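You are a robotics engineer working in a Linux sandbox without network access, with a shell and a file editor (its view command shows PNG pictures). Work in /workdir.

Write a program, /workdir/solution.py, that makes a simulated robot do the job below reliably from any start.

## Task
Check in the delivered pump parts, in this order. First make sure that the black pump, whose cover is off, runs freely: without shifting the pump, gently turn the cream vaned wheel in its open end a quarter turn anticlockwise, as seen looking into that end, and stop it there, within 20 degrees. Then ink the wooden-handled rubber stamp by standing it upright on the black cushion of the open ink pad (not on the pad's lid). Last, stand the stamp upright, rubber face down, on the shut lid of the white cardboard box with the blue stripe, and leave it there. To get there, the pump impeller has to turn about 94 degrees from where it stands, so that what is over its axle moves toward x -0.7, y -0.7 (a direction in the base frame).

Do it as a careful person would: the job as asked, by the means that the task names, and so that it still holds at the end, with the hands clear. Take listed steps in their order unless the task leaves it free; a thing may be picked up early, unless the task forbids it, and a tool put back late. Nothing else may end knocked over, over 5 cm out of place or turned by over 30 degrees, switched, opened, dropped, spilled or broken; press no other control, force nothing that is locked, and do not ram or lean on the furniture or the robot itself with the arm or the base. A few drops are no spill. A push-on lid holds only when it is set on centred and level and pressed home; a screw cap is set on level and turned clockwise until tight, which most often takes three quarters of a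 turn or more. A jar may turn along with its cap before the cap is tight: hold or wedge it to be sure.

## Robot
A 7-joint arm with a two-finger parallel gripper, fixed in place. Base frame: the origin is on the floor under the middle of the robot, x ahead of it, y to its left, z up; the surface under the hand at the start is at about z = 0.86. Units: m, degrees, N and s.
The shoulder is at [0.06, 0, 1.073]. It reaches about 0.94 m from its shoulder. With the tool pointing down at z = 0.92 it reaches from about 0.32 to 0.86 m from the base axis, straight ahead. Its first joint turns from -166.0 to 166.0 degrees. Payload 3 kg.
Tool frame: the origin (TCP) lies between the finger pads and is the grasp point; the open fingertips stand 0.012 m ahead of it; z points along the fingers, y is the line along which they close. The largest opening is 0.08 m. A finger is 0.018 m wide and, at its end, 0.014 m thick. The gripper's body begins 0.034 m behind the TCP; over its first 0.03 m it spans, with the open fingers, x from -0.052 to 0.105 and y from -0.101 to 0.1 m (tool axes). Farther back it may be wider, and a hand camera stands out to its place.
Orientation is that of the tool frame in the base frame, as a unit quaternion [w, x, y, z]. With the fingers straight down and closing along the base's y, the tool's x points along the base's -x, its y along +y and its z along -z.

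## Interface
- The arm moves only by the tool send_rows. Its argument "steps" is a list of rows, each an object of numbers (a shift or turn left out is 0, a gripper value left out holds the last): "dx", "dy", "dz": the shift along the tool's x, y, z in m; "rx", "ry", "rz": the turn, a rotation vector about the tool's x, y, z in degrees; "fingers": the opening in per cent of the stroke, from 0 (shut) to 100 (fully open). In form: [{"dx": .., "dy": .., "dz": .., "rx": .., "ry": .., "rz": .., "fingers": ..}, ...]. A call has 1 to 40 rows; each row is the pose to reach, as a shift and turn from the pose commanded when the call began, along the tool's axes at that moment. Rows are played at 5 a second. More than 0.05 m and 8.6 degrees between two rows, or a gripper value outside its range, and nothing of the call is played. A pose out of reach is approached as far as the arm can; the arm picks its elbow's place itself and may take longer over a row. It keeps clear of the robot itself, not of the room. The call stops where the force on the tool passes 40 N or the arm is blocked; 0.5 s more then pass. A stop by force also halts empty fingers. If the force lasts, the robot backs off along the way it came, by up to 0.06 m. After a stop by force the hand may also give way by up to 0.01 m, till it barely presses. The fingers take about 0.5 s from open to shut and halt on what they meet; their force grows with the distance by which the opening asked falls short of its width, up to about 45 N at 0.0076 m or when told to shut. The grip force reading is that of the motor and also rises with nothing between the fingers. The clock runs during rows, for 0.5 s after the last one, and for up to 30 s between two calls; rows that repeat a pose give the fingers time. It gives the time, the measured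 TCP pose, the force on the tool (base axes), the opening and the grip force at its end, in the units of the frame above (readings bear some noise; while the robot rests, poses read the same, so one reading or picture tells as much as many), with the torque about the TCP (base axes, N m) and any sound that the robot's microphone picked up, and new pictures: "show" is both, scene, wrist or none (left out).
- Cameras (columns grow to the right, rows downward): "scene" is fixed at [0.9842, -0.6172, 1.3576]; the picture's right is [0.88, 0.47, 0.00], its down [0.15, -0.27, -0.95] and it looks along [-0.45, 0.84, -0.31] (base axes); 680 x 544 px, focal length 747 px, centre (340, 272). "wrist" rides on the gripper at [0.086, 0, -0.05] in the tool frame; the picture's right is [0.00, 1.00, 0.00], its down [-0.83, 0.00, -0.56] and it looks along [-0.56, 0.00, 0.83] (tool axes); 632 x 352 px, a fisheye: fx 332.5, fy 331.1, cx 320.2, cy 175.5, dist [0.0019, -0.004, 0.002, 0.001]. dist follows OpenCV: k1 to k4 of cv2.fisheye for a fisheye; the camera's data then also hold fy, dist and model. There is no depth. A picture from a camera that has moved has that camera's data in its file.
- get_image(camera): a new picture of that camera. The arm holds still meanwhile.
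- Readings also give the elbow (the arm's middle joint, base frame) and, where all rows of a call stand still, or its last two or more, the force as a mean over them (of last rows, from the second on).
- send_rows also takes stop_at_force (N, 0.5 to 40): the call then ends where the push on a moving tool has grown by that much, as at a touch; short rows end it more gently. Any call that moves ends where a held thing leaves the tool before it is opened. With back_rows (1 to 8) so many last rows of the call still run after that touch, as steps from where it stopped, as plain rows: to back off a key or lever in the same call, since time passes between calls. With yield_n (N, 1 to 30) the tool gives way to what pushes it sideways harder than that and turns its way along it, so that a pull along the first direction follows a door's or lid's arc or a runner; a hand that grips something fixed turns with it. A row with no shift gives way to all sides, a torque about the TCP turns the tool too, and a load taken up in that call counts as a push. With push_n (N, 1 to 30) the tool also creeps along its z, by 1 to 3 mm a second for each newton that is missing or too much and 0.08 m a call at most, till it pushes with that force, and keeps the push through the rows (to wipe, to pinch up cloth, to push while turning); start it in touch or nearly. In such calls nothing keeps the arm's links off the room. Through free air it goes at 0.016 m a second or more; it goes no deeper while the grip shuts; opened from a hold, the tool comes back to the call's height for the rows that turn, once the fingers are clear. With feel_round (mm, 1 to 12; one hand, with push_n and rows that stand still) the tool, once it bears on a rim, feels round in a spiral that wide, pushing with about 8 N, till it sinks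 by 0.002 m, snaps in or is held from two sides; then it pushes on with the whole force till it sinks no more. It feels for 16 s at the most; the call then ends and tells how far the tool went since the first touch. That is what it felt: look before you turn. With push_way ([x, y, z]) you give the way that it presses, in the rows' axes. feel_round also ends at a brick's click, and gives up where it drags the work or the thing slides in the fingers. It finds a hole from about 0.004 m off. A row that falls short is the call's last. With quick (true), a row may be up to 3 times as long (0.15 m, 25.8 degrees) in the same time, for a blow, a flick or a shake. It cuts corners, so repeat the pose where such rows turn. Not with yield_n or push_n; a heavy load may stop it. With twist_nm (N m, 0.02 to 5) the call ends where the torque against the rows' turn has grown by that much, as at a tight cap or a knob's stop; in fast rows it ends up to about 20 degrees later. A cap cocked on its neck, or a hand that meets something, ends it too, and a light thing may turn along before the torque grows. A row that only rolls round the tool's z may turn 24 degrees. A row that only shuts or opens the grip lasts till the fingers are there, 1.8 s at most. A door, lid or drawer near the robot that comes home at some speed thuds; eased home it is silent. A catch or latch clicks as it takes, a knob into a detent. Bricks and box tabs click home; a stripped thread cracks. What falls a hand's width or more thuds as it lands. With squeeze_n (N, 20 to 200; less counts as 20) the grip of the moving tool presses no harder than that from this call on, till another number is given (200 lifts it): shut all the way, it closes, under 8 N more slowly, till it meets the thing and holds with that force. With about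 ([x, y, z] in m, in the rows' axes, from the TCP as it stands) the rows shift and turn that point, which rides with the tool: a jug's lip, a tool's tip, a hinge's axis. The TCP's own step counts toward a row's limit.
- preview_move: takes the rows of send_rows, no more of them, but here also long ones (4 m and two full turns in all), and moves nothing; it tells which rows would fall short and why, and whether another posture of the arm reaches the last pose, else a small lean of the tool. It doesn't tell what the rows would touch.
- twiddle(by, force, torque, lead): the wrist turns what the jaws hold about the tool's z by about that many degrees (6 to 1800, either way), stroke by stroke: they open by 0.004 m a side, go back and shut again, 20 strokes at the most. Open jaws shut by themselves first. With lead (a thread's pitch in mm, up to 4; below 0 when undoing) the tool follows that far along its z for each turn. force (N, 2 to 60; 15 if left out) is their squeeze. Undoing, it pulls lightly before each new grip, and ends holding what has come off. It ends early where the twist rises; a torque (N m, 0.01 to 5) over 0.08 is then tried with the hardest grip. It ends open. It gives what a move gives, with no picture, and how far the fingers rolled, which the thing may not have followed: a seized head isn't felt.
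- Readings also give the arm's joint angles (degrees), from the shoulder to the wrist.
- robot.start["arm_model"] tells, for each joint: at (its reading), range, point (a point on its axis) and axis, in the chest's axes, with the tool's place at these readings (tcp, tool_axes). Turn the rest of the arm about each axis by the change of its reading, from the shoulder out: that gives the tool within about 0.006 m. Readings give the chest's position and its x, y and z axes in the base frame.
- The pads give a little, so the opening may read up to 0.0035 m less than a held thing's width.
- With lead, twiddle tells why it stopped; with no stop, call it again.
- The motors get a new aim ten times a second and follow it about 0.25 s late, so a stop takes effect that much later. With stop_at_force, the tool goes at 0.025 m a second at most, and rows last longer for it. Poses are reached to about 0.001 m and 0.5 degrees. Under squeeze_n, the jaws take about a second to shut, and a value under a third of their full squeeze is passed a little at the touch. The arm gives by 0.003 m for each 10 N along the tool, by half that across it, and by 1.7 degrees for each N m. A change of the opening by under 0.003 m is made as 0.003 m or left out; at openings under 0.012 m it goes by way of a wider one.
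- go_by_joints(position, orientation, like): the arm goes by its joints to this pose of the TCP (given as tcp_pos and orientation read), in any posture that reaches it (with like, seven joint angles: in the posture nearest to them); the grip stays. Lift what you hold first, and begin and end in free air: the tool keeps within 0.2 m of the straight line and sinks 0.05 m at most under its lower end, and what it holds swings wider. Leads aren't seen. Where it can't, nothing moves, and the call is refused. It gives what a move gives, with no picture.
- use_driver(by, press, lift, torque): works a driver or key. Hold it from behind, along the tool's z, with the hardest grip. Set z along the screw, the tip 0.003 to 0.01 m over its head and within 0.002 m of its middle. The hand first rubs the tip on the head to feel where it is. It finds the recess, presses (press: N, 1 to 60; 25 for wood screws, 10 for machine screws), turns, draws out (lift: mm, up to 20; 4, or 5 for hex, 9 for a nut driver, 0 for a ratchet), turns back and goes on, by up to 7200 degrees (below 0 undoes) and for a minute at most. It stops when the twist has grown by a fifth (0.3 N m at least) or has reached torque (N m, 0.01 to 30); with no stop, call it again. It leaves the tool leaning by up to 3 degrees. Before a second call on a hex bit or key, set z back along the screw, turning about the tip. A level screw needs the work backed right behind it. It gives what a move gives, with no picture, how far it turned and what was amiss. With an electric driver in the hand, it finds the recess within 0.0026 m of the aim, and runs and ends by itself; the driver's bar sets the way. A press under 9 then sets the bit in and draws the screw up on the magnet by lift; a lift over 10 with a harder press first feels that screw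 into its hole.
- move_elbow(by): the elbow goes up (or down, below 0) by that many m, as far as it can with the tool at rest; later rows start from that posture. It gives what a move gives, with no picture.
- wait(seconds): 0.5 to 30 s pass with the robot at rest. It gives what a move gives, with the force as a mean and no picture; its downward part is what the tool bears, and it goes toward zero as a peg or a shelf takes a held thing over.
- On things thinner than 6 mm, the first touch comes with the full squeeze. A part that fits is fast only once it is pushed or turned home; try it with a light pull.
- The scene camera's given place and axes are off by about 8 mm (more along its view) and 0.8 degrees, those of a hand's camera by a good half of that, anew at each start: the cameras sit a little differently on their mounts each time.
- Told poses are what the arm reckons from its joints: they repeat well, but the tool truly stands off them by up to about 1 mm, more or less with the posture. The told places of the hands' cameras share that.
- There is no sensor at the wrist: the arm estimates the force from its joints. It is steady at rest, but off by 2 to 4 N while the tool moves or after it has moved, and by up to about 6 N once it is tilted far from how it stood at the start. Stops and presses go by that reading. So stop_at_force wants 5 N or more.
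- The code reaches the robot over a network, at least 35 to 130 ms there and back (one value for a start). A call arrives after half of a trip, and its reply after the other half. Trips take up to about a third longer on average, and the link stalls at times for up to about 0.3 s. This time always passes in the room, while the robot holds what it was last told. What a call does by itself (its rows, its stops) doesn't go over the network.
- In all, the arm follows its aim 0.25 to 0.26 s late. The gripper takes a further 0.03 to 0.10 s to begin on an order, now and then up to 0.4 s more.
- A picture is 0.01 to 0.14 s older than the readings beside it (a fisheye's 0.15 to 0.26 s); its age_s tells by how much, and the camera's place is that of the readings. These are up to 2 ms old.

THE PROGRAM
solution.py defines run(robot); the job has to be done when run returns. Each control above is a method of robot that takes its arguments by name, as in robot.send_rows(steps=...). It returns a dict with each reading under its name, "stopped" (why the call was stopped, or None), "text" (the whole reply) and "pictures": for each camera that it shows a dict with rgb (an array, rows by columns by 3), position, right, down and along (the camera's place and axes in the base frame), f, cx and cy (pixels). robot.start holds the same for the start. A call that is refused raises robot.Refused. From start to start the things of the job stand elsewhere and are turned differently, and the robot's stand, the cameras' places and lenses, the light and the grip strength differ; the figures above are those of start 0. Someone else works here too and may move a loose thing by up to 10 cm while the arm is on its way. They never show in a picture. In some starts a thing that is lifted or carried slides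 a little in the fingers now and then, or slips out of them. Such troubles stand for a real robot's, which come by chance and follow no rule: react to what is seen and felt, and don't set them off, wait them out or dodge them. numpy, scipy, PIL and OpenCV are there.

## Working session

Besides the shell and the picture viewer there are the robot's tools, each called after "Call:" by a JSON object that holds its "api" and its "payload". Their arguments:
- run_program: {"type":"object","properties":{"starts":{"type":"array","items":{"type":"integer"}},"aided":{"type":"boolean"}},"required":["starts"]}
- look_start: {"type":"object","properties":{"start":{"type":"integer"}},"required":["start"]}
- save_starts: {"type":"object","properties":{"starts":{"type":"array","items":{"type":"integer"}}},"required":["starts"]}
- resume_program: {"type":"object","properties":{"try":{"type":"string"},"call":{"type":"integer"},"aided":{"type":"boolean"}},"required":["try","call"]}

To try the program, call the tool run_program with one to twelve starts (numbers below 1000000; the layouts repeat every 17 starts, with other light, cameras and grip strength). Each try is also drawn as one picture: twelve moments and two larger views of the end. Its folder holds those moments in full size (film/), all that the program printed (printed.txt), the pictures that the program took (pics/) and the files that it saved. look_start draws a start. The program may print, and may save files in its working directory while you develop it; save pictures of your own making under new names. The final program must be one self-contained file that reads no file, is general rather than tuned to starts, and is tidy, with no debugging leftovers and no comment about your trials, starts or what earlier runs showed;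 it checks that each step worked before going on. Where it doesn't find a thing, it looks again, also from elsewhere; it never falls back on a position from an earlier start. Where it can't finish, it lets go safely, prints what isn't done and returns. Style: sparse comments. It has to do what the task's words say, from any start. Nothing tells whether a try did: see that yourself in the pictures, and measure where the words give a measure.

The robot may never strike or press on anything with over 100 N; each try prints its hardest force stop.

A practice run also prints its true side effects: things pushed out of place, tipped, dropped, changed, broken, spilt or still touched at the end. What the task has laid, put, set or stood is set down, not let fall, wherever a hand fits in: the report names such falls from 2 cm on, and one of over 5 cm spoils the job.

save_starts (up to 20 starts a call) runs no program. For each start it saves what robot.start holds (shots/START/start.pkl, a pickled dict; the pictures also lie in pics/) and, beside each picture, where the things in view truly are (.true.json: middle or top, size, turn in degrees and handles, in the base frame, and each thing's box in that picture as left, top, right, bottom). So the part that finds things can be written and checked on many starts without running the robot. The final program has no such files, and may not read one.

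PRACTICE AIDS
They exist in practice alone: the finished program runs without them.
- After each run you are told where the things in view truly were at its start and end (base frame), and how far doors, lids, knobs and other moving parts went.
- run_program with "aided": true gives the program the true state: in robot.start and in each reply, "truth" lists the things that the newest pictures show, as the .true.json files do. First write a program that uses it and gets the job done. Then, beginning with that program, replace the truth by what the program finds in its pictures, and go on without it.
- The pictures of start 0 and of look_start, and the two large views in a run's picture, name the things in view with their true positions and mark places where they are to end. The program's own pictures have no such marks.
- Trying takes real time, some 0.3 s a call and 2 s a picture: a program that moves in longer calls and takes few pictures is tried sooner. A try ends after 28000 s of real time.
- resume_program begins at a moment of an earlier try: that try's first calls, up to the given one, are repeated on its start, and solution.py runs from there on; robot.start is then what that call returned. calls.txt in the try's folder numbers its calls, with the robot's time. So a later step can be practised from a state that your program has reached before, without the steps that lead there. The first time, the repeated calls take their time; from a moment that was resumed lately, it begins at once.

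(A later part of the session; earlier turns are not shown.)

Call:
{"api": "run_program", "payload": {"starts": [6,0], "aided": true}}

```text
start 6: the program ran to its end; ended at 190 s after 116 calls; force stops 0; side effects: none; picture: runs/010_start6/film.png
truly, at the start (base frame, m): pump impeller middle [0.208, 0.584, 0.918], turned to -3.9 degrees (shut 0.0, open 360.0); rubber stamp middle [0.566, 0.349, 0.899], turned 71.0 degrees; ink pad top [0.473, 0.275, 0.874], turned -164.0 degrees; taper plug box lid middle [0.531, 0.523, 0.914], turned to -0.0 degrees (shut 0.0, open 150.0); small wing nut middle [0.199, 0.541, 0.945], turned 45.0 degrees; small wing nut middle [0.245, 0.587, 0.954], turned 45.0 degrees; small wing nut middle [0.206, 0.548, 0.881], turned 45.0 degrees; small wing nut middle [0.251, 0.593, 0.89], turned 45.0 degrees; lock washer box lid middle [0.427, 0.567, 0.903], turned to -0.0 degrees (shut 0.0, open 150.0); water pump middle [0.151, 0.641, 0.912], turned 45.0 degrees; lock washer box middle [0.429, 0.569, 0.881], turned -55.0 degrees; cap screw box lid middle [0.479, 0.601, 0.915], turned to -0.0 degrees (shut 0.0, open 150.0); cap screw box middle [0.477, 0.6, 0.887], turned -48.0 degrees; ink pad middle [0.483, 0.241, 0.868], turned -164.0 degrees; taper plug box middle [0.529, 0.521, 0.887], turned -46.0 degrees
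truly, at the end (base frame, m): pump impeller middle [0.208, 0.584, 0.918], turned to 93.1 degrees (shut 0.0, open 360.0); rubber stamp middle [0.53, 0.521, 0.954], turned -45.0 degrees; ink pad top [0.473, 0.275, 0.874], turned -164.0 degrees; taper plug box lid middle [0.531, 0.523, 0.914], turned to -0.0 degrees (shut 0.0, open 150.0); cap screw box lid middle [0.479, 0.601, 0.915], turned to -0.0 degrees (shut 0.0, open 150.0); taper plug box middle [0.529, 0.521, 0.887], turned -46.0 degrees; lock washer box lid middle [0.427, 0.567, 0.903], turned to -0.0 degrees (shut 0.0, open 150.0); cap screw box middle [0.477, 0.6, 0.887], turned -48.0 degrees; lock washer box middle [0.429, 0.569, 0.881], turned -55.0 degrees; clamp arm middle [0.669, 0.567, 0.894], turned to -0.0 degrees (shut 0.0, open 90.0); rusty cup brush middle [0.534, 0.674, 0.898], turned -155.0 degrees; stripping disc middle [0.601, 0.641, 0.905], turned -46.0 degrees; clamp lever middle [0.664, 0.565, 0.869], turned to -0.0 degrees (shut 0.0, open 40.0); old file handle middle [0.653, 0.618, 0.878], turned -44.0 degrees; small wing nut middle [0.245, 0.587, 0.954], turned 45.0 degrees; toggle clamp middle [0.71, 0.596, 0.882], turned -55.0 degrees
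truly, parts that move: pump impeller turns from 0 (shut) to 360 (open) degrees: -3.9 at the start, -3.9 to 93.1 on the way, 93.1 at the end; taper plug box lid turns from 0 (shut) to 150 (open) degrees: -0 at the start, -0 to -0 on the way, -0 at the end; lock washer box lid turns from 0 (shut) to 150 (open) degrees: -0 at the start, -0 to -0 on the way, -0 at the end; cap screw box lid turns from 0 (shut) to 150 (open) degrees: -0 at the start, -0 to -0 on the way, -0 at the end; clamp arm turns from 0 (shut) to 90 (open) degrees: -0 at the start, -0 to -0 on the way, -0 at the end; clamp lever turns from 0 (shut) to 40 (open) degrees: -0 at the start, -0 to -0 on the way, -0 at the end; button slides from 0 (shut) to 2 (open) mm: -0 at the start, -0 to -0 on the way, -0 at the end
The wheel runs freely and has turned by 96 degrees.
The stamp stands on the ink pad.
The stamp stands on the box.

start 0: the program ran to its end; ended at 183 s after 116 calls; force stops 0; side effects: none; picture: runs/010_start0/film.png
truly, at the start (base frame, m): pump impeller middle [0.243, 0.62, 0.918], turned to -3.9 degrees (shut 0.0, open 360.0); rubber stamp middle [0.686, 0.357, 0.899], turned -144.0 degrees; ink pad top [0.623, 0.186, 0.874], turned -176.0 degrees; taper plug box lid middle [0.566, 0.558, 0.914], turned to -0.0 degrees (shut 0.0, open 150.0); small wing nut middle [0.235, 0.577, 0.945], turned 45.0 degrees; small wing nut middle [0.28, 0.622, 0.954], turned 45.0 degrees; small wing nut middle [0.241, 0.583, 0.881], turned 45.0 degrees; ink pad middle [0.626, 0.15, 0.868], turned -176.0 degrees; lock washer box lid middle [0.463, 0.603, 0.903], turned to -0.0 degrees (shut 0.0, open 150.0); lock washer box middle [0.464, 0.604, 0.881], turned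 -55.0 degrees; small wing nut middle [0.286, 0.628, 0.89], turned 45.0 degrees; taper plug box middle [0.564, 0.556, 0.887], turned -46.0 degrees; cap screw box lid middle [0.514, 0.636, 0.915], turned to -0.0 degrees (shut 0.0, open 150.0); cap screw box middle [0.512, 0.635, 0.887], turned -48.0 degrees; pump head middle [0.734, 0.282, 0.886], turned -45.0 degrees
truly, at the end (base frame, m): pump impeller middle [0.243, 0.62, 0.918], turned to 92.6 degrees (shut 0.0, open 360.0); rubber stamp middle [0.566, 0.557, 0.954], turned 134.0 degrees; ink pad top [0.623, 0.186, 0.874], turned -176.0 degrees; taper plug box lid middle [0.566, 0.558, 0.914], turned to -0.0 degrees (shut 0.0, open 150.0); cap screw box lid middle [0.514, 0.636, 0.915], turned to -0.0 degrees (shut 0.0, open 150.0); taper plug box middle [0.564, 0.556, 0.887], turned -46.0 degrees; lock washer box lid middle [0.463, 0.603, 0.903], turned to -0.0 degrees (shut 0.0, open 150.0); cap screw box middle [0.512, 0.635, 0.887], turned -48.0 degrees; lock washer box middle [0.464, 0.604, 0.881], turned -55.0 degrees; clamp arm middle [0.704, 0.602, 0.894], turned to -0.0 degrees (shut 0.0, open 90.0); rusty cup brush middle [0.569, 0.709, 0.898], turned -155.0 degrees; stripping disc middle [0.637, 0.676, 0.905], turned -46.0 degrees; clamp lever middle [0.699, 0.601, 0.869], turned to -0.0 degrees (shut 0.0, open 40.0); old file handle middle [0.688, 0.654, 0.878], turned -44.0 degrees; small wing nut middle [0.28, 0.622, 0.954], turned 45.0 degrees; toggle clamp middle [0.745, 0.631, 0.882], turned -55.0 degrees
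truly, parts that move: pump impeller turns from 0 (shut) to 360 (open) degrees: -3.9 at the start, -3.9 to 92.6 on the way, 92.6 at the end; taper plug box lid turns from 0 (shut) to 150 (open) degrees: -0 at the start, -0 to -0 on the way, -0 at the end; lock washer box lid turns from 0 (shut) to 150 (open) degrees: -0 at the start, -0 to -0 on the way, -0 at the end; cap screw box lid turns from 0 (shut) to 150 (open) degrees: -0 at the start, -0 to -0 on the way, -0 at the end; clamp arm turns from 0 (shut) to 90 (open) degrees: -0 at the start, -0 to -0 on the way, -0 at the end; clamp lever turns from 0 (shut) to 40 (open) degrees: -0 at the start, -0 to -0 on the way, -0 at the end; button slides from 0 (shut) to 2 (open) mm: -0 at the start, -0 to -0 on the way, -0 at the end; parts scale tare button slides from 0 (shut) to 2 (open) mm: -0 at the start, -0 to -0 on the way, -0 at the end
The wheel runs freely and has turned by 97 degrees.
The stamp stands on the ink pad.
The stamp stands on the box.
```

View /workdir/runs/010_start0/film.png

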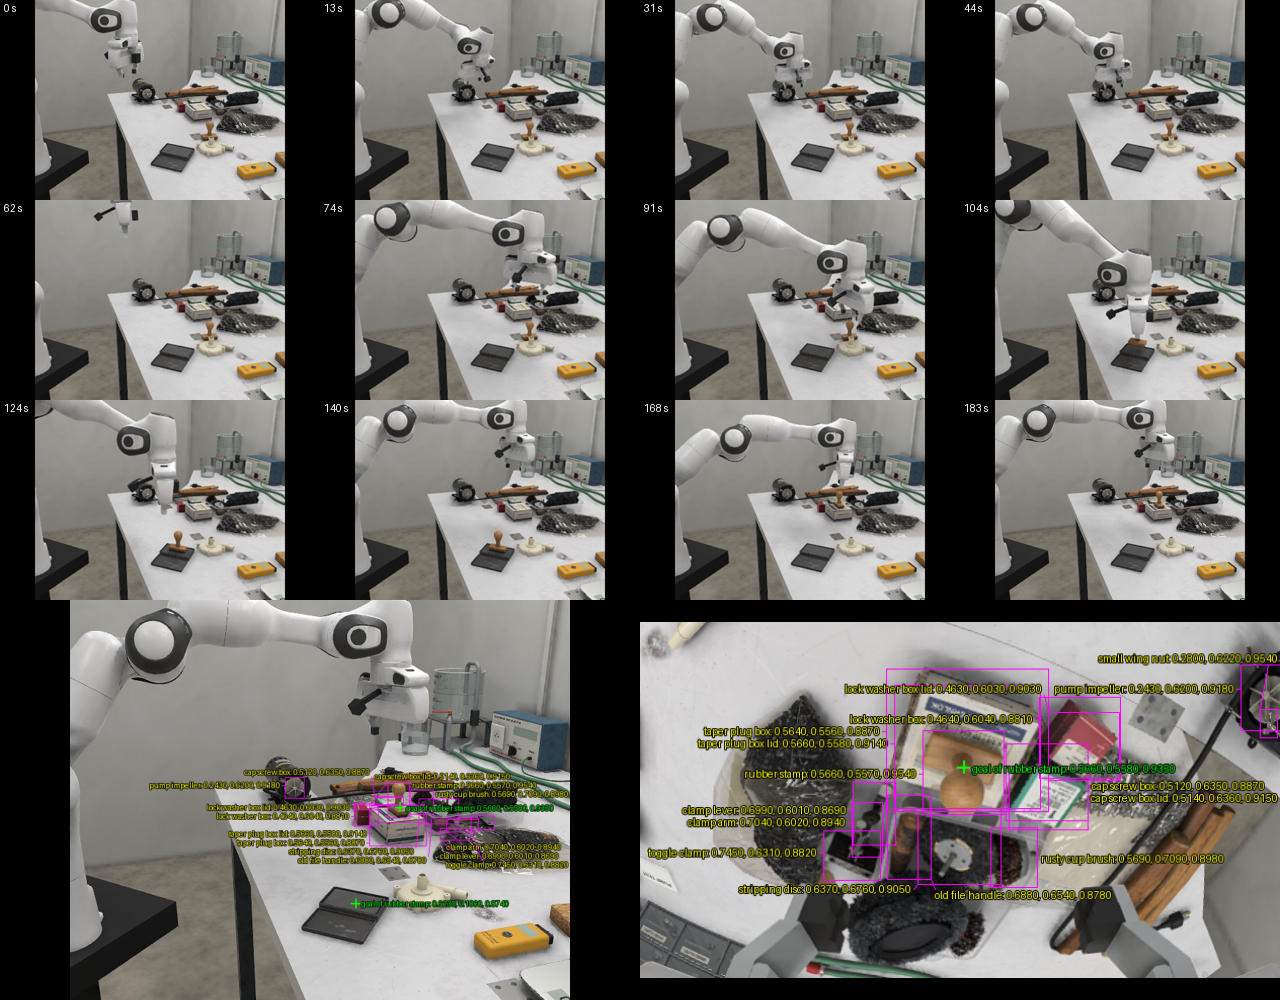

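```bash
cd /workdir/runs/010_start0; sed -n '/look 17/,$p' notes.txt | cut -c1-150
```

```text
look 17 confirm t 87.3 [ 591.5  126.5 1059. ] w 0.08 q [ 54   0 -40 120   1  60 -20] miss 0.6
      fit_pad [0.6258, 0.1486, 183.8677] [1.0]
look 18 recheck_stamp t 93.7 [686.1 357.3 966.4] w 0.056 q [ 51  40 -29  80  20  65 -38] 
     true [0.686, 0.357, 0.899] 0 -144.0 [0.86, 0.938]
     fit 0.98 [685.7 356.5 899. ] tilt 0.0 yaw 36 foot 860.0
look 19 recheck_stamp t 98.3 [685.8 357.  908.8] w 0.056 q [ 50  44 -27  83  21  58 -39] 
     true [0.686, 0.357, 0.899] 0 -144.0 [0.86, 0.938]
     fit 0.97 [686.2 356.8 899. ] tilt 0.0 yaw 36 foot 860.0
look 20 see_held t 104.8 [623.3 184.4 947.2] w 0.0272 q [ 57  21 -41 116  18  49 -19] 
     true [0.624, 0.185, 0.937] 0 -177.0 [0.898, 0.976]
     fit 0.99 [621.7 183.1 939.6] tilt 0.1 yaw 3 foot 900.6
      print 0.88 [621.8 152.6 874. ] -176
  t 109.1 STOP stopped in row 7: the force on the tool changed by as much a [625.  185.9 922.8] [-0.6, -1.8, 0.9] 0.027
look 21 measure_stamp t 115.8 [ 600.   180.2 1080.7] w 0.08 q [ 61   4 -43 113   3  64   5] miss 0.5
     true [0.626, 0.186, 0.913] 0 -176.0 [0.874, 0.952]
look 22 measure_stamp t 120.4 [ 621.8  163.6 1069.3] w 0.08 q [ 53   8 -38 110   6  63 -59] miss 0.5
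     true [0.626, 0.186, 0.913] 0 -176.0 [0.874, 0.952]
     fit 0.94 [625.3 185.5 912.4] tilt 1.7 yaw 2 foot 873.4
     fit 0.94 [625.3 185.5 912.4] tilt 1.6 yaw 2 foot 873.4
look 23 confirm t 125.3 [ 592.8  127.1 1058.8] w 0.08 q [ 53   1 -40 120   0  60 -20] miss 0.7
      fit_pad [0.6253, 0.1485, 183.8144] [1.0]
look 24 measure_stamp t 129.1 [ 602.4  180.1 1077.4] w 0.08 q [ 61   5 -44 113   4  64   4] miss 0.7
     true [0.626, 0.186, 0.913] 0 -176.0 [0.874, 0.952]
look 25 measure_stamp t 133.7 [ 621.2  164.3 1069.7] w 0.08 q [ 53   8 -38 111   6  63 -59] miss 0.8
     true [0.626, 0.186, 0.913] 0 -176.0 [0.874, 0.952]
     fit 0.94 [625.2 185.5 912.4] tilt 1.8 yaw -178 foot 873.4
     fit 0.94 [625.1 185.5 912.6] tilt 1.7 yaw -178 foot 873.6
look 26 confirm t 140.0 [ 550.3  520.5 1113.4] w 0.08 q [ 65  34 -28  67  15  82 -25] miss 1.7
      print 0.88 [565.4 555.7 915. ] -46
look 27 recheck_stamp t 147.6 [623.3 185.5 982.6] w 0.056 q [ 53  16 -37 115  12  52 -67] 
     true [0.626, 0.186, 0.913] 0 -176.0 [0.874, 0.952]
     fit 0.97 [625.1 185.5 913. ] tilt 0.0 yaw -177 foot 874.0
look 28 recheck_stamp t 152.3 [624.8 184.8 922.3] w 0.056 q [ 50  22 -34 116  17  46 -69] 
     true [0.626, 0.186, 0.913] 0 -176.0 [0.874, 0.952]
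     fit 0.98 [625.3 185.7 913. ] tilt 0.0 yaw -176 foot 874.0
look 29 see_held t 160.6 [563.5 555.3 988.1] w 0.0264 q [ 67  46 -31  68  23  72  11] 
     true [0.565, 0.556, 0.979] 0 135.0 [0.94, 1.018]
     fit 0.98 [563.1 554.8 978.8] tilt 3.2 yaw 134 foot 939.8
      print 0.74 [565.4 555.7 915. ] -46
  t 165.2 STOP stopped in row 8: the force on the tool changed by as much a [566.3 557.2 964. ] [0.6, -0.9, 2.0] 0.0264
look 30 measure_stamp t 172.2 [ 546.8  541.2 1119.1] w 0.08 q [ 66  38 -29  60  18  86   1] miss 0.9
     true [0.566, 0.557, 0.954] 0 134.0 [0.915, 0.993]
look 31 measure_stamp t 177.5 [ 569.6  533.2 1119.5] w 0.08 q [ 59  40 -22  55  13  87 -59] miss 0.4
     true [0.566, 0.557, 0.954] 0 134.0 [0.915, 0.993]
     fit 0.93 [565.8 556.6 954.4] tilt 1.0 yaw -46 foot 915.4
     fit 0.93 [565.8 556.6 954.2] tilt 0.8 yaw 134 foot 915.2
look 32 confirm t 182.8 [ 548.6  521.2 1115. ] w 0.08 q [ 64  33 -26  68  14  82 -25] miss 1.0
      print 0.86 [566.2 556.8 915. ] -46
```

Call:
{"api": "run_program", "payload": {"starts": [7,8,9,10,11,12], "aided": true}}

```text
start 7: the program ran to its end; ended at 180 s after 116 calls; force stops 0; side effects: none; picture: runs/011_start7/film.png
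truly, at the start (base frame, m): pump impeller middle [0.173, 0.62, 0.918], turned to -3.9 degrees (shut 0.0, open 360.0); rubber stamp middle [0.52, 0.333, 0.899], turned -180.0 degrees; ink pad top [0.368, 0.288, 0.874], turned -115.0 degrees; taper plug box lid middle [0.496, 0.558, 0.914], turned to -0.0 degrees (shut 0.0, open 150.0); ink pad middle [0.401, 0.272, 0.868], turned -115.0 degrees; pump head middle [0.664, 0.282, 0.886], turned -45.0 degrees
truly, at the end (base frame, m): pump impeller middle [0.173, 0.62, 0.918], turned to 92.8 degrees (shut 0.0, open 360.0); rubber stamp middle [0.496, 0.558, 0.954], turned -47.0 degrees; ink pad top [0.368, 0.288, 0.874], turned -115.0 degrees; taper plug box lid middle [0.496, 0.558, 0.914], turned to -0.0 degrees (shut 0.0, open 150.0); cap screw box lid middle [0.444, 0.636, 0.915], turned to -0.0 degrees (shut 0.0, open 150.0); taper plug box middle [0.494, 0.556, 0.887], turned -46.0 degrees; lock washer box lid middle [0.392, 0.603, 0.903], turned to -0.0 degrees (shut 0.0, open 150.0); cap screw box middle [0.442, 0.635, 0.887], turned -48.0 degrees; lock washer box middle [0.394, 0.604, 0.881], turned -55.0 degrees; clamp arm middle [0.634, 0.602, 0.894], turned to -0.0 degrees (shut 0.0, open 90.0); rusty cup brush middle [0.499, 0.709, 0.898], turned -155.0 degrees; stripping disc middle [0.566, 0.676, 0.905], turned -46.0 degrees; clamp lever middle [0.629, 0.6, 0.869], turned to -0.0 degrees (shut 0.0, open 40.0); old file handle middle [0.618, 0.653, 0.878], turned -44.0 degrees; toggle clamp middle [0.675, 0.631, 0.882], turned -56.0 degrees; small wing nut middle [0.209, 0.622, 0.954], turned 45.0 degrees
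truly, parts that move: pump impeller turns from 0 (shut) to 360 (open) degrees: -3.9 at the start, -3.9 to 92.8 on the way, 92.8 at the end; taper plug box lid turns from 0 (shut) to 150 (open) degrees: -0 at the start, -0 to -0 on the way, -0 at the end; lock washer box lid turns from 0 (shut) to 150 (open) degrees: -0 at the start, -0 to -0 on the way, -0 at the end; cap screw box lid turns from 0 (shut) to 150 (open) degrees: -0 at the start, -0 to -0 on the way, -0 at the end; clamp arm turns from 0 (shut) to 90 (open) degrees: -0 at the start, -0 to -0 on the way, -0 at the end; clamp lever turns from 0 (shut) to 40 (open) degrees: -0 at the start, -0 to -0 on the way, -0 at the end; button slides from 0 (shut) to 2 (open) mm: -0 at the start, -0 to -0 on the way, -0 at the end
The wheel runs freely and has turned by 96 degrees.
The stamp stands on the ink pad.
The stamp stands on the box.

start 8: the program ran to its end; ended at 182 s after 116 calls; force stops 0; side effects: none; picture: runs/011_start8/film.png
truly, at the start (base frame, m): pump impeller middle [0.208, 0.584, 0.918], turned to -3.9 degrees (shut 0.0, open 360.0); rubber stamp middle [0.524, 0.4, 0.899], turned 120.0 degrees; ink pad top [0.443, 0.193, 0.874], turned 54.0 degrees; taper plug box lid middle [0.531, 0.522, 0.914], turned to -0.0 degrees (shut 0.0, open 150.0); ink pad middle [0.414, 0.214, 0.868], turned 54.0 degrees; pump head middle [0.699, 0.246, 0.886], turned -45.0 degrees; small wing nut middle [0.2, 0.541, 0.945], turned 45.0 degrees
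truly, at the end (base frame, m): pump impeller middle [0.208, 0.584, 0.918], turned to 92.0 degrees (shut 0.0, open 360.0); rubber stamp middle [0.531, 0.522, 0.954], turned 133.0 degrees; ink pad top [0.443, 0.193, 0.874], turned 54.0 degrees; taper plug box lid middle [0.531, 0.522, 0.914], turned to -0.0 degrees (shut 0.0, open 150.0); cap screw box lid middle [0.479, 0.601, 0.915], turned to -0.0 degrees (shut 0.0, open 150.0); taper plug box middle [0.529, 0.521, 0.887], turned -46.0 degrees; lock washer box lid middle [0.427, 0.567, 0.903], turned to -0.0 degrees (shut 0.0, open 150.0); cap screw box middle [0.477, 0.599, 0.887], turned -48.0 degrees; lock washer box middle [0.429, 0.569, 0.881], turned -55.0 degrees; clamp arm middle [0.669, 0.566, 0.894], turned to -0.0 degrees (shut 0.0, open 90.0); rusty cup brush middle [0.534, 0.673, 0.898], turned -155.0 degrees; stripping disc middle [0.602, 0.64, 0.905], turned -46.0 degrees; clamp lever middle [0.664, 0.565, 0.869], turned to -0.0 degrees (shut 0.0, open 40.0); old file handle middle [0.653, 0.618, 0.878], turned -44.0 degrees; small wing nut middle [0.245, 0.587, 0.954], turned 45.0 degrees; toggle clamp middle [0.71, 0.596, 0.882], turned -56.0 degrees
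truly, parts that move: pump impeller turns from 0 (shut) to 360 (open) degrees: -3.9 at the start, -3.9 to 92 on the way, 92 at the end; taper plug box lid turns from 0 (shut) to 150 (open) degrees: -0 at the start, -0 to -0 on the way, -0 at the end; lock washer box lid turns from 0 (shut) to 150 (open) degrees: -0 at the start, -0 to -0 on the way, -0 at the end; cap screw box lid turns from 0 (shut) to 150 (open) degrees: -0 at the start, -0 to -0 on the way, -0 at the end; clamp arm turns from 0 (shut) to 90 (open) degrees: -0 at the start, -0 to -0 on the way, -0 at the end; clamp lever turns from 0 (shut) to 40 (open) degrees: -0 at the start, -0 to -0 on the way, -0 at the end; button slides from 0 (shut) to 2 (open) mm: -0 at the start, -0 to -0 on the way, -0 at the end
The wheel runs freely and has turned by 96 degrees.
The stamp stands on the ink pad.
The stamp stands on the box.

start 9: the program ran to its end; ended at 188 s after 116 calls; force stops 0; side effects: none; picture: runs/011_start9/film.png
truly, at the start (base frame, m): pump impeller middle [0.208, 0.584, 0.918], turned to -3.9 degrees (shut 0.0, open 360.0); rubber stamp middle [0.478, 0.406, 0.899], turned 157.0 degrees; ink pad top [0.517, 0.174, 0.874], turned -109.0 degrees; taper plug box lid middle [0.531, 0.523, 0.914], turned to -0.0 degrees (shut 0.0, open 150.0); small wing nut middle [0.245, 0.587, 0.954], turned 45.0 degrees; small wing nut middle [0.199, 0.541, 0.945], turned 45.0 degrees; small wing nut middle [0.251, 0.593, 0.89], turned 45.0 degrees; small wing nut middle [0.206, 0.548, 0.881], turned 45.0 degrees; water pump middle [0.151, 0.641, 0.912], turned 45.0 degrees; lock washer box lid middle [0.427, 0.567, 0.903], turned to -0.0 degrees (shut 0.0, open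 150.0); lock washer box middle [0.429, 0.569, 0.881], turned -55.0 degrees; cap screw box lid middle [0.479, 0.601, 0.915], turned to -0.0 degrees (shut 0.0, open 150.0); cap screw box middle [0.477, 0.6, 0.887], turned -48.0 degrees; taper plug box middle [0.529, 0.521, 0.887], turned -46.0 degrees; screw bag middle [0.448, 0.755, 0.871], turned -45.0 degrees; pump cord middle [0.377, 0.796, 0.88]
truly, at the end (base frame, m): pump impeller middle [0.208, 0.584, 0.918], turned to 92.6 degrees (shut 0.0, open 360.0); rubber stamp middle [0.531, 0.521, 0.954], turned 134.0 degrees; ink pad top [0.517, 0.174, 0.874], turned -109.0 degrees; taper plug box lid middle [0.531, 0.523, 0.914], turned to -0.0 degrees (shut 0.0, open 150.0); cap screw box lid middle [0.479, 0.601, 0.915], turned to -0.0 degrees (shut 0.0, open 150.0); taper plug box middle [0.529, 0.521, 0.887], turned -46.0 degrees; lock washer box lid middle [0.427, 0.567, 0.903], turned to -0.0 degrees (shut 0.0, open 150.0); cap screw box middle [0.477, 0.6, 0.887], turned -48.0 degrees; lock washer box middle [0.429, 0.569, 0.881], turned -55.0 degrees; clamp arm middle [0.669, 0.567, 0.894], turned to -0.0 degrees (shut 0.0, open 90.0); rusty cup brush middle [0.534, 0.674, 0.898], turned -155.0 degrees; stripping disc middle [0.601, 0.641, 0.905], turned -46.0 degrees; clamp lever middle [0.664, 0.565, 0.869], turned to -0.0 degrees (shut 0.0, open 40.0); old file handle middle [0.653, 0.618, 0.878], turned -44.0 degrees; small wing nut middle [0.245, 0.587, 0.954], turned 45.0 degrees; toggle clamp middle [0.71, 0.596, 0.882], turned -55.0 degrees
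truly, parts that move: pump impeller turns from 0 (shut) to 360 (open) degrees: -3.9 at the start, -3.9 to 92.6 on the way, 92.6 at the end; taper plug box lid turns from 0 (shut) to 150 (open) degrees: -0 at the start, -0 to -0 on the way, -0 at the end; lock washer box lid turns from 0 (shut) to 150 (open) degrees: -0 at the start, -0 to -0 on the way, -0 at the end; cap screw box lid turns from 0 (shut) to 150 (open) degrees: -0 at the start, -0 to -0 on the way, -0 at the end; clamp arm turns from 0 (shut) to 90 (open) degrees: -0 at the start, -0 to -0 on the way, -0 at the end; clamp lever turns from 0 (shut) to 40 (open) degrees: -0 at the start, -0 to -0 on the way, -0 at the end; button slides from 0 (shut) to 2 (open) mm: -0 at the start, -0 to -0 on the way, -0 at the end
The wheel runs freely and has turned by 96 degrees.
The stamp stands on the ink pad.
The stamp stands on the box.

start 10: the program ran to its end; ended at 178 s after 116 calls; force stops 0; side effects: none; picture: runs/011_start10/film.png
truly, at the start (base frame, m): pump impeller middle [0.208, 0.513, 0.918], turned to -3.9 degrees (shut 0.0, open 360.0); rubber stamp middle [0.51, 0.276, 0.899], turned 73.0 degrees; ink pad top [0.442, 0.13, 0.874], turned -113.0 degrees; taper plug box lid middle [0.531, 0.452, 0.914], turned to -0.0 degrees (shut 0.0, open 150.0); small wing nut middle [0.2, 0.471, 0.945], turned 45.0 degrees; small wing nut middle [0.245, 0.516, 0.954], turned 45.0 degrees; small wing nut middle [0.206, 0.477, 0.881], turned 45.0 degrees; small wing nut middle [0.251, 0.522, 0.89], turned 45.0 degrees; lock washer box lid middle [0.427, 0.497, 0.903], turned to -0.0 degrees (shut 0.0, open 150.0); lock washer box middle [0.429, 0.498, 0.881], turned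 -55.0 degrees; cap screw box lid middle [0.479, 0.53, 0.915], turned to -0.0 degrees (shut 0.0, open 150.0); water pump middle [0.151, 0.57, 0.912], turned 45.0 degrees; cap screw box middle [0.477, 0.529, 0.887], turned -48.0 degrees; taper plug box middle [0.529, 0.45, 0.887], turned -46.0 degrees; ink pad middle [0.475, 0.116, 0.868], turned -113.0 degrees; rusty cup brush middle [0.534, 0.603, 0.898], turned -155.0 degrees
truly, at the end (base frame, m): pump impeller middle [0.208, 0.513, 0.918], turned to 90.5 degrees (shut 0.0, open 360.0); rubber stamp middle [0.531, 0.449, 0.954], turned 134.0 degrees; ink pad top [0.442, 0.13, 0.874], turned -113.0 degrees; taper plug box lid middle [0.531, 0.452, 0.914], turned to -0.0 degrees (shut 0.0, open 150.0); cap screw box lid middle [0.479, 0.53, 0.915], turned to -0.0 degrees (shut 0.0, open 150.0); taper plug box middle [0.529, 0.45, 0.887], turned -46.0 degrees; lock washer box lid middle [0.427, 0.497, 0.903], turned to -0.0 degrees (shut 0.0, open 150.0); cap screw box middle [0.477, 0.529, 0.887], turned -48.0 degrees; lock washer box middle [0.429, 0.498, 0.881], turned -55.0 degrees; clamp arm middle [0.669, 0.496, 0.894], turned to -0.0 degrees (shut 0.0, open 90.0); rusty cup brush middle [0.534, 0.603, 0.898], turned -155.0 degrees; stripping disc middle [0.602, 0.57, 0.905], turned -46.0 degrees; clamp lever middle [0.664, 0.494, 0.869], turned to -0.0 degrees (shut 0.0, open 40.0); old file handle middle [0.653, 0.547, 0.878], turned -44.0 degrees; small wing nut middle [0.245, 0.516, 0.954], turned 45.0 degrees; toggle clamp middle [0.71, 0.525, 0.882], turned -56.0 degrees
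truly, parts that move: pump impeller turns from 0 (shut) to 360 (open) degrees: -3.9 at the start, -3.9 to 90.6 on the way, 90.5 at the end; taper plug box lid turns from 0 (shut) to 150 (open) degrees: -0 at the start, -0 to -0 on the way, -0 at the end; lock washer box lid turns from 0 (shut) to 150 (open) degrees: -0 at the start, -0 to -0 on the way, -0 at the end; cap screw box lid turns from 0 (shut) to 150 (open) degrees: -0 at the start, -0 to -0 on the way, -0 at the end; clamp arm turns from 0 (shut) to 90 (open) degrees: -0 at the start, -0 to -0 on the way, -0 at the end; clamp lever turns from 0 (shut) to 40 (open) degrees: -0 at the start, -0 to -0 on the way, -0 at the end; button slides from 0 (shut) to 2 (open) mm: -0 at the start, -0 to -0 on the way, -0 at the end
The wheel runs freely and has turned by 94 degrees.
The stamp stands on the ink pad.
The stamp stands on the box.

start 11: the program ran to its end; ended at 180 s after 116 calls; force stops 0; side effects: none; picture: runs/011_start11/film.png
truly, at the start (base frame, m): pump impeller middle [0.137, 0.584, 0.918], turned to -3.9 degrees (shut 0.0, open 360.0); rubber stamp middle [0.576, 0.323, 0.899], turned 141.0 degrees; ink pad top [0.345, 0.291, 0.874], turned 71.0 degrees; taper plug box lid middle [0.46, 0.523, 0.914], turned to -0.0 degrees (shut 0.0, open 150.0); ink pad middle [0.311, 0.303, 0.868], turned 71.0 degrees; small wing nut middle [0.129, 0.541, 0.945], turned 45.0 degrees; small wing nut middle [0.174, 0.587, 0.954], turned 45.0 degrees; lock washer box lid middle [0.356, 0.567, 0.903], turned to -0.0 degrees (shut 0.0, open 150.0); lock washer box middle [0.358, 0.569, 0.881], turned -55.0 degrees; taper plug box middle [0.458, 0.521, 0.887], turned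 -46.0 degrees; cap screw box lid middle [0.408, 0.601, 0.915], turned to -0.0 degrees (shut 0.0, open 150.0); small wing nut middle [0.135, 0.548, 0.881], turned 45.0 degrees; small wing nut middle [0.18, 0.593, 0.89], turned 45.0 degrees; cap screw box middle [0.406, 0.6, 0.887], turned -48.0 degrees; water pump middle [0.08, 0.641, 0.912], turned 45.0 degrees; rusty cup brush middle [0.463, 0.673, 0.898], turned -155.0 degrees
truly, at the end (base frame, m): pump impeller middle [0.137, 0.584, 0.918], turned to 92.0 degrees (shut 0.0, open 360.0); rubber stamp middle [0.462, 0.523, 0.954], turned 134.0 degrees; ink pad top [0.345, 0.291, 0.874], turned 71.0 degrees; taper plug box lid middle [0.46, 0.523, 0.914], turned to -0.0 degrees (shut 0.0, open 150.0); cap screw box lid middle [0.408, 0.601, 0.915], turned to -0.0 degrees (shut 0.0, open 150.0); taper plug box middle [0.458, 0.521, 0.887], turned -46.0 degrees; lock washer box lid middle [0.356, 0.567, 0.903], turned to -0.0 degrees (shut 0.0, open 150.0); cap screw box middle [0.406, 0.6, 0.887], turned -48.0 degrees; lock washer box middle [0.358, 0.569, 0.881], turned -55.0 degrees; clamp arm middle [0.598, 0.567, 0.894], turned to -0.0 degrees (shut 0.0, open 90.0); rusty cup brush middle [0.463, 0.673, 0.898], turned -155.0 degrees; stripping disc middle [0.531, 0.641, 0.905], turned -46.0 degrees; clamp lever middle [0.593, 0.565, 0.869], turned to -0.0 degrees (shut 0.0, open 40.0); old file handle middle [0.582, 0.618, 0.878], turned -44.0 degrees; toggle clamp middle [0.639, 0.596, 0.882], turned -55.0 degrees; small wing nut middle [0.174, 0.587, 0.954], turned 45.0 degrees
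truly, parts that move: pump impeller turns from 0 (shut) to 360 (open) degrees: -3.9 at the start, -3.9 to 92 on the way, 92 at the end; taper plug box lid turns from 0 (shut) to 150 (open) degrees: -0 at the start, -0 to -0 on the way, -0 at the end; lock washer box lid turns from 0 (shut) to 150 (open) degrees: -0 at the start, -0 to -0 on the way, -0 at the end; cap screw box lid turns from 0 (shut) to 150 (open) degrees: -0 at the start, -0 to -0 on the way, -0 at the end; clamp arm turns from 0 (shut) to 90 (open) degrees: -0 at the start, -0 to -0 on the way, -0 at the end; clamp lever turns from 0 (shut) to 40 (open) degrees: -0 at the start, -0 to -0 on the way, -0 at the end; button slides from 0 (shut) to 2 (open) mm: -0 at the start, -0 to -0 on the way, -0 at the end
The wheel runs freely and has turned by 96 degrees.
The stamp stands on the ink pad.
The stamp stands on the box.

start 12: the program ran to its end; ended at 210 s after 131 calls; force stops 0; side effects: none; picture: runs/011_start12/film.png
truly, at the start (base frame, m): pump impeller middle [0.208, 0.584, 0.918], turned to -3.9 degrees (shut 0.0, open 360.0); rubber stamp middle [0.619, 0.338, 0.899], turned 35.0 degrees; ink pad top [0.562, 0.18, 0.874], turned 43.0 degrees; taper plug box lid middle [0.531, 0.523, 0.914], turned to -0.0 degrees (shut 0.0, open 150.0); small wing nut middle [0.199, 0.541, 0.945], turned 45.0 degrees; small wing nut middle [0.245, 0.587, 0.954], turned 45.0 degrees; small wing nut middle [0.206, 0.548, 0.881], turned 45.0 degrees; water pump middle [0.151, 0.641, 0.912], turned 45.0 degrees; small wing nut middle [0.251, 0.593, 0.89], turned 45.0 degrees
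truly, at the end (base frame, m): pump impeller middle [0.208, 0.584, 0.918], turned to 88.8 degrees (shut 0.0, open 360.0); rubber stamp middle [0.53, 0.523, 0.954], turned 133.0 degrees; ink pad top [0.562, 0.18, 0.874], turned 43.0 degrees; taper plug box lid middle [0.531, 0.523, 0.914], turned to -0.0 degrees (shut 0.0, open 150.0); cap screw box lid middle [0.479, 0.601, 0.915], turned to -0.0 degrees (shut 0.0, open 150.0); taper plug box middle [0.529, 0.521, 0.887], turned -46.0 degrees; lock washer box lid middle [0.427, 0.567, 0.903], turned to -0.0 degrees (shut 0.0, open 150.0); cap screw box middle [0.477, 0.6, 0.887], turned -48.0 degrees; lock washer box middle [0.429, 0.569, 0.881], turned -55.0 degrees; clamp arm middle [0.669, 0.567, 0.894], turned to -0.0 degrees (shut 0.0, open 90.0); rusty cup brush middle [0.534, 0.674, 0.898], turned -155.0 degrees; stripping disc middle [0.601, 0.641, 0.905], turned -46.0 degrees; clamp lever middle [0.664, 0.565, 0.869], turned to -0.0 degrees (shut 0.0, open 40.0); old file handle middle [0.653, 0.618, 0.878], turned -44.0 degrees; small wing nut middle [0.245, 0.587, 0.954], turned 45.0 degrees; toggle clamp middle [0.71, 0.596, 0.882], turned -55.0 degrees
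truly, parts that move: pump impeller turns from 0 (shut) to 360 (open) degrees: -3.9 at the start, -3.9 to 88.8 on the way, 88.8 at the end; taper plug box lid turns from 0 (shut) to 150 (open) degrees: -0 at the start, -0 to -0 on the way, -0 at the end; lock washer box lid turns from 0 (shut) to 150 (open) degrees: -0 at the start, -0 to -0 on the way, -0 at the end; cap screw box lid turns from 0 (shut) to 150 (open) degrees: -0 at the start, -0 to -0 on the way, -0 at the end; clamp arm turns from 0 (shut) to 90 (open) degrees: -0 at the start, -0 to -0 on the way, -0 at the end; clamp lever turns from 0 (shut) to 40 (open) degrees: -0 at the start, -0 to -0 on the way, -0 at the end; button slides from 0 (shut) to 2 (open) mm: -0 at the start, -0 to -0 on the way, -0 at the end
The wheel runs freely and has turned by 92 degrees.
The stamp stands on the ink pad.
The stamp stands on the box.
```

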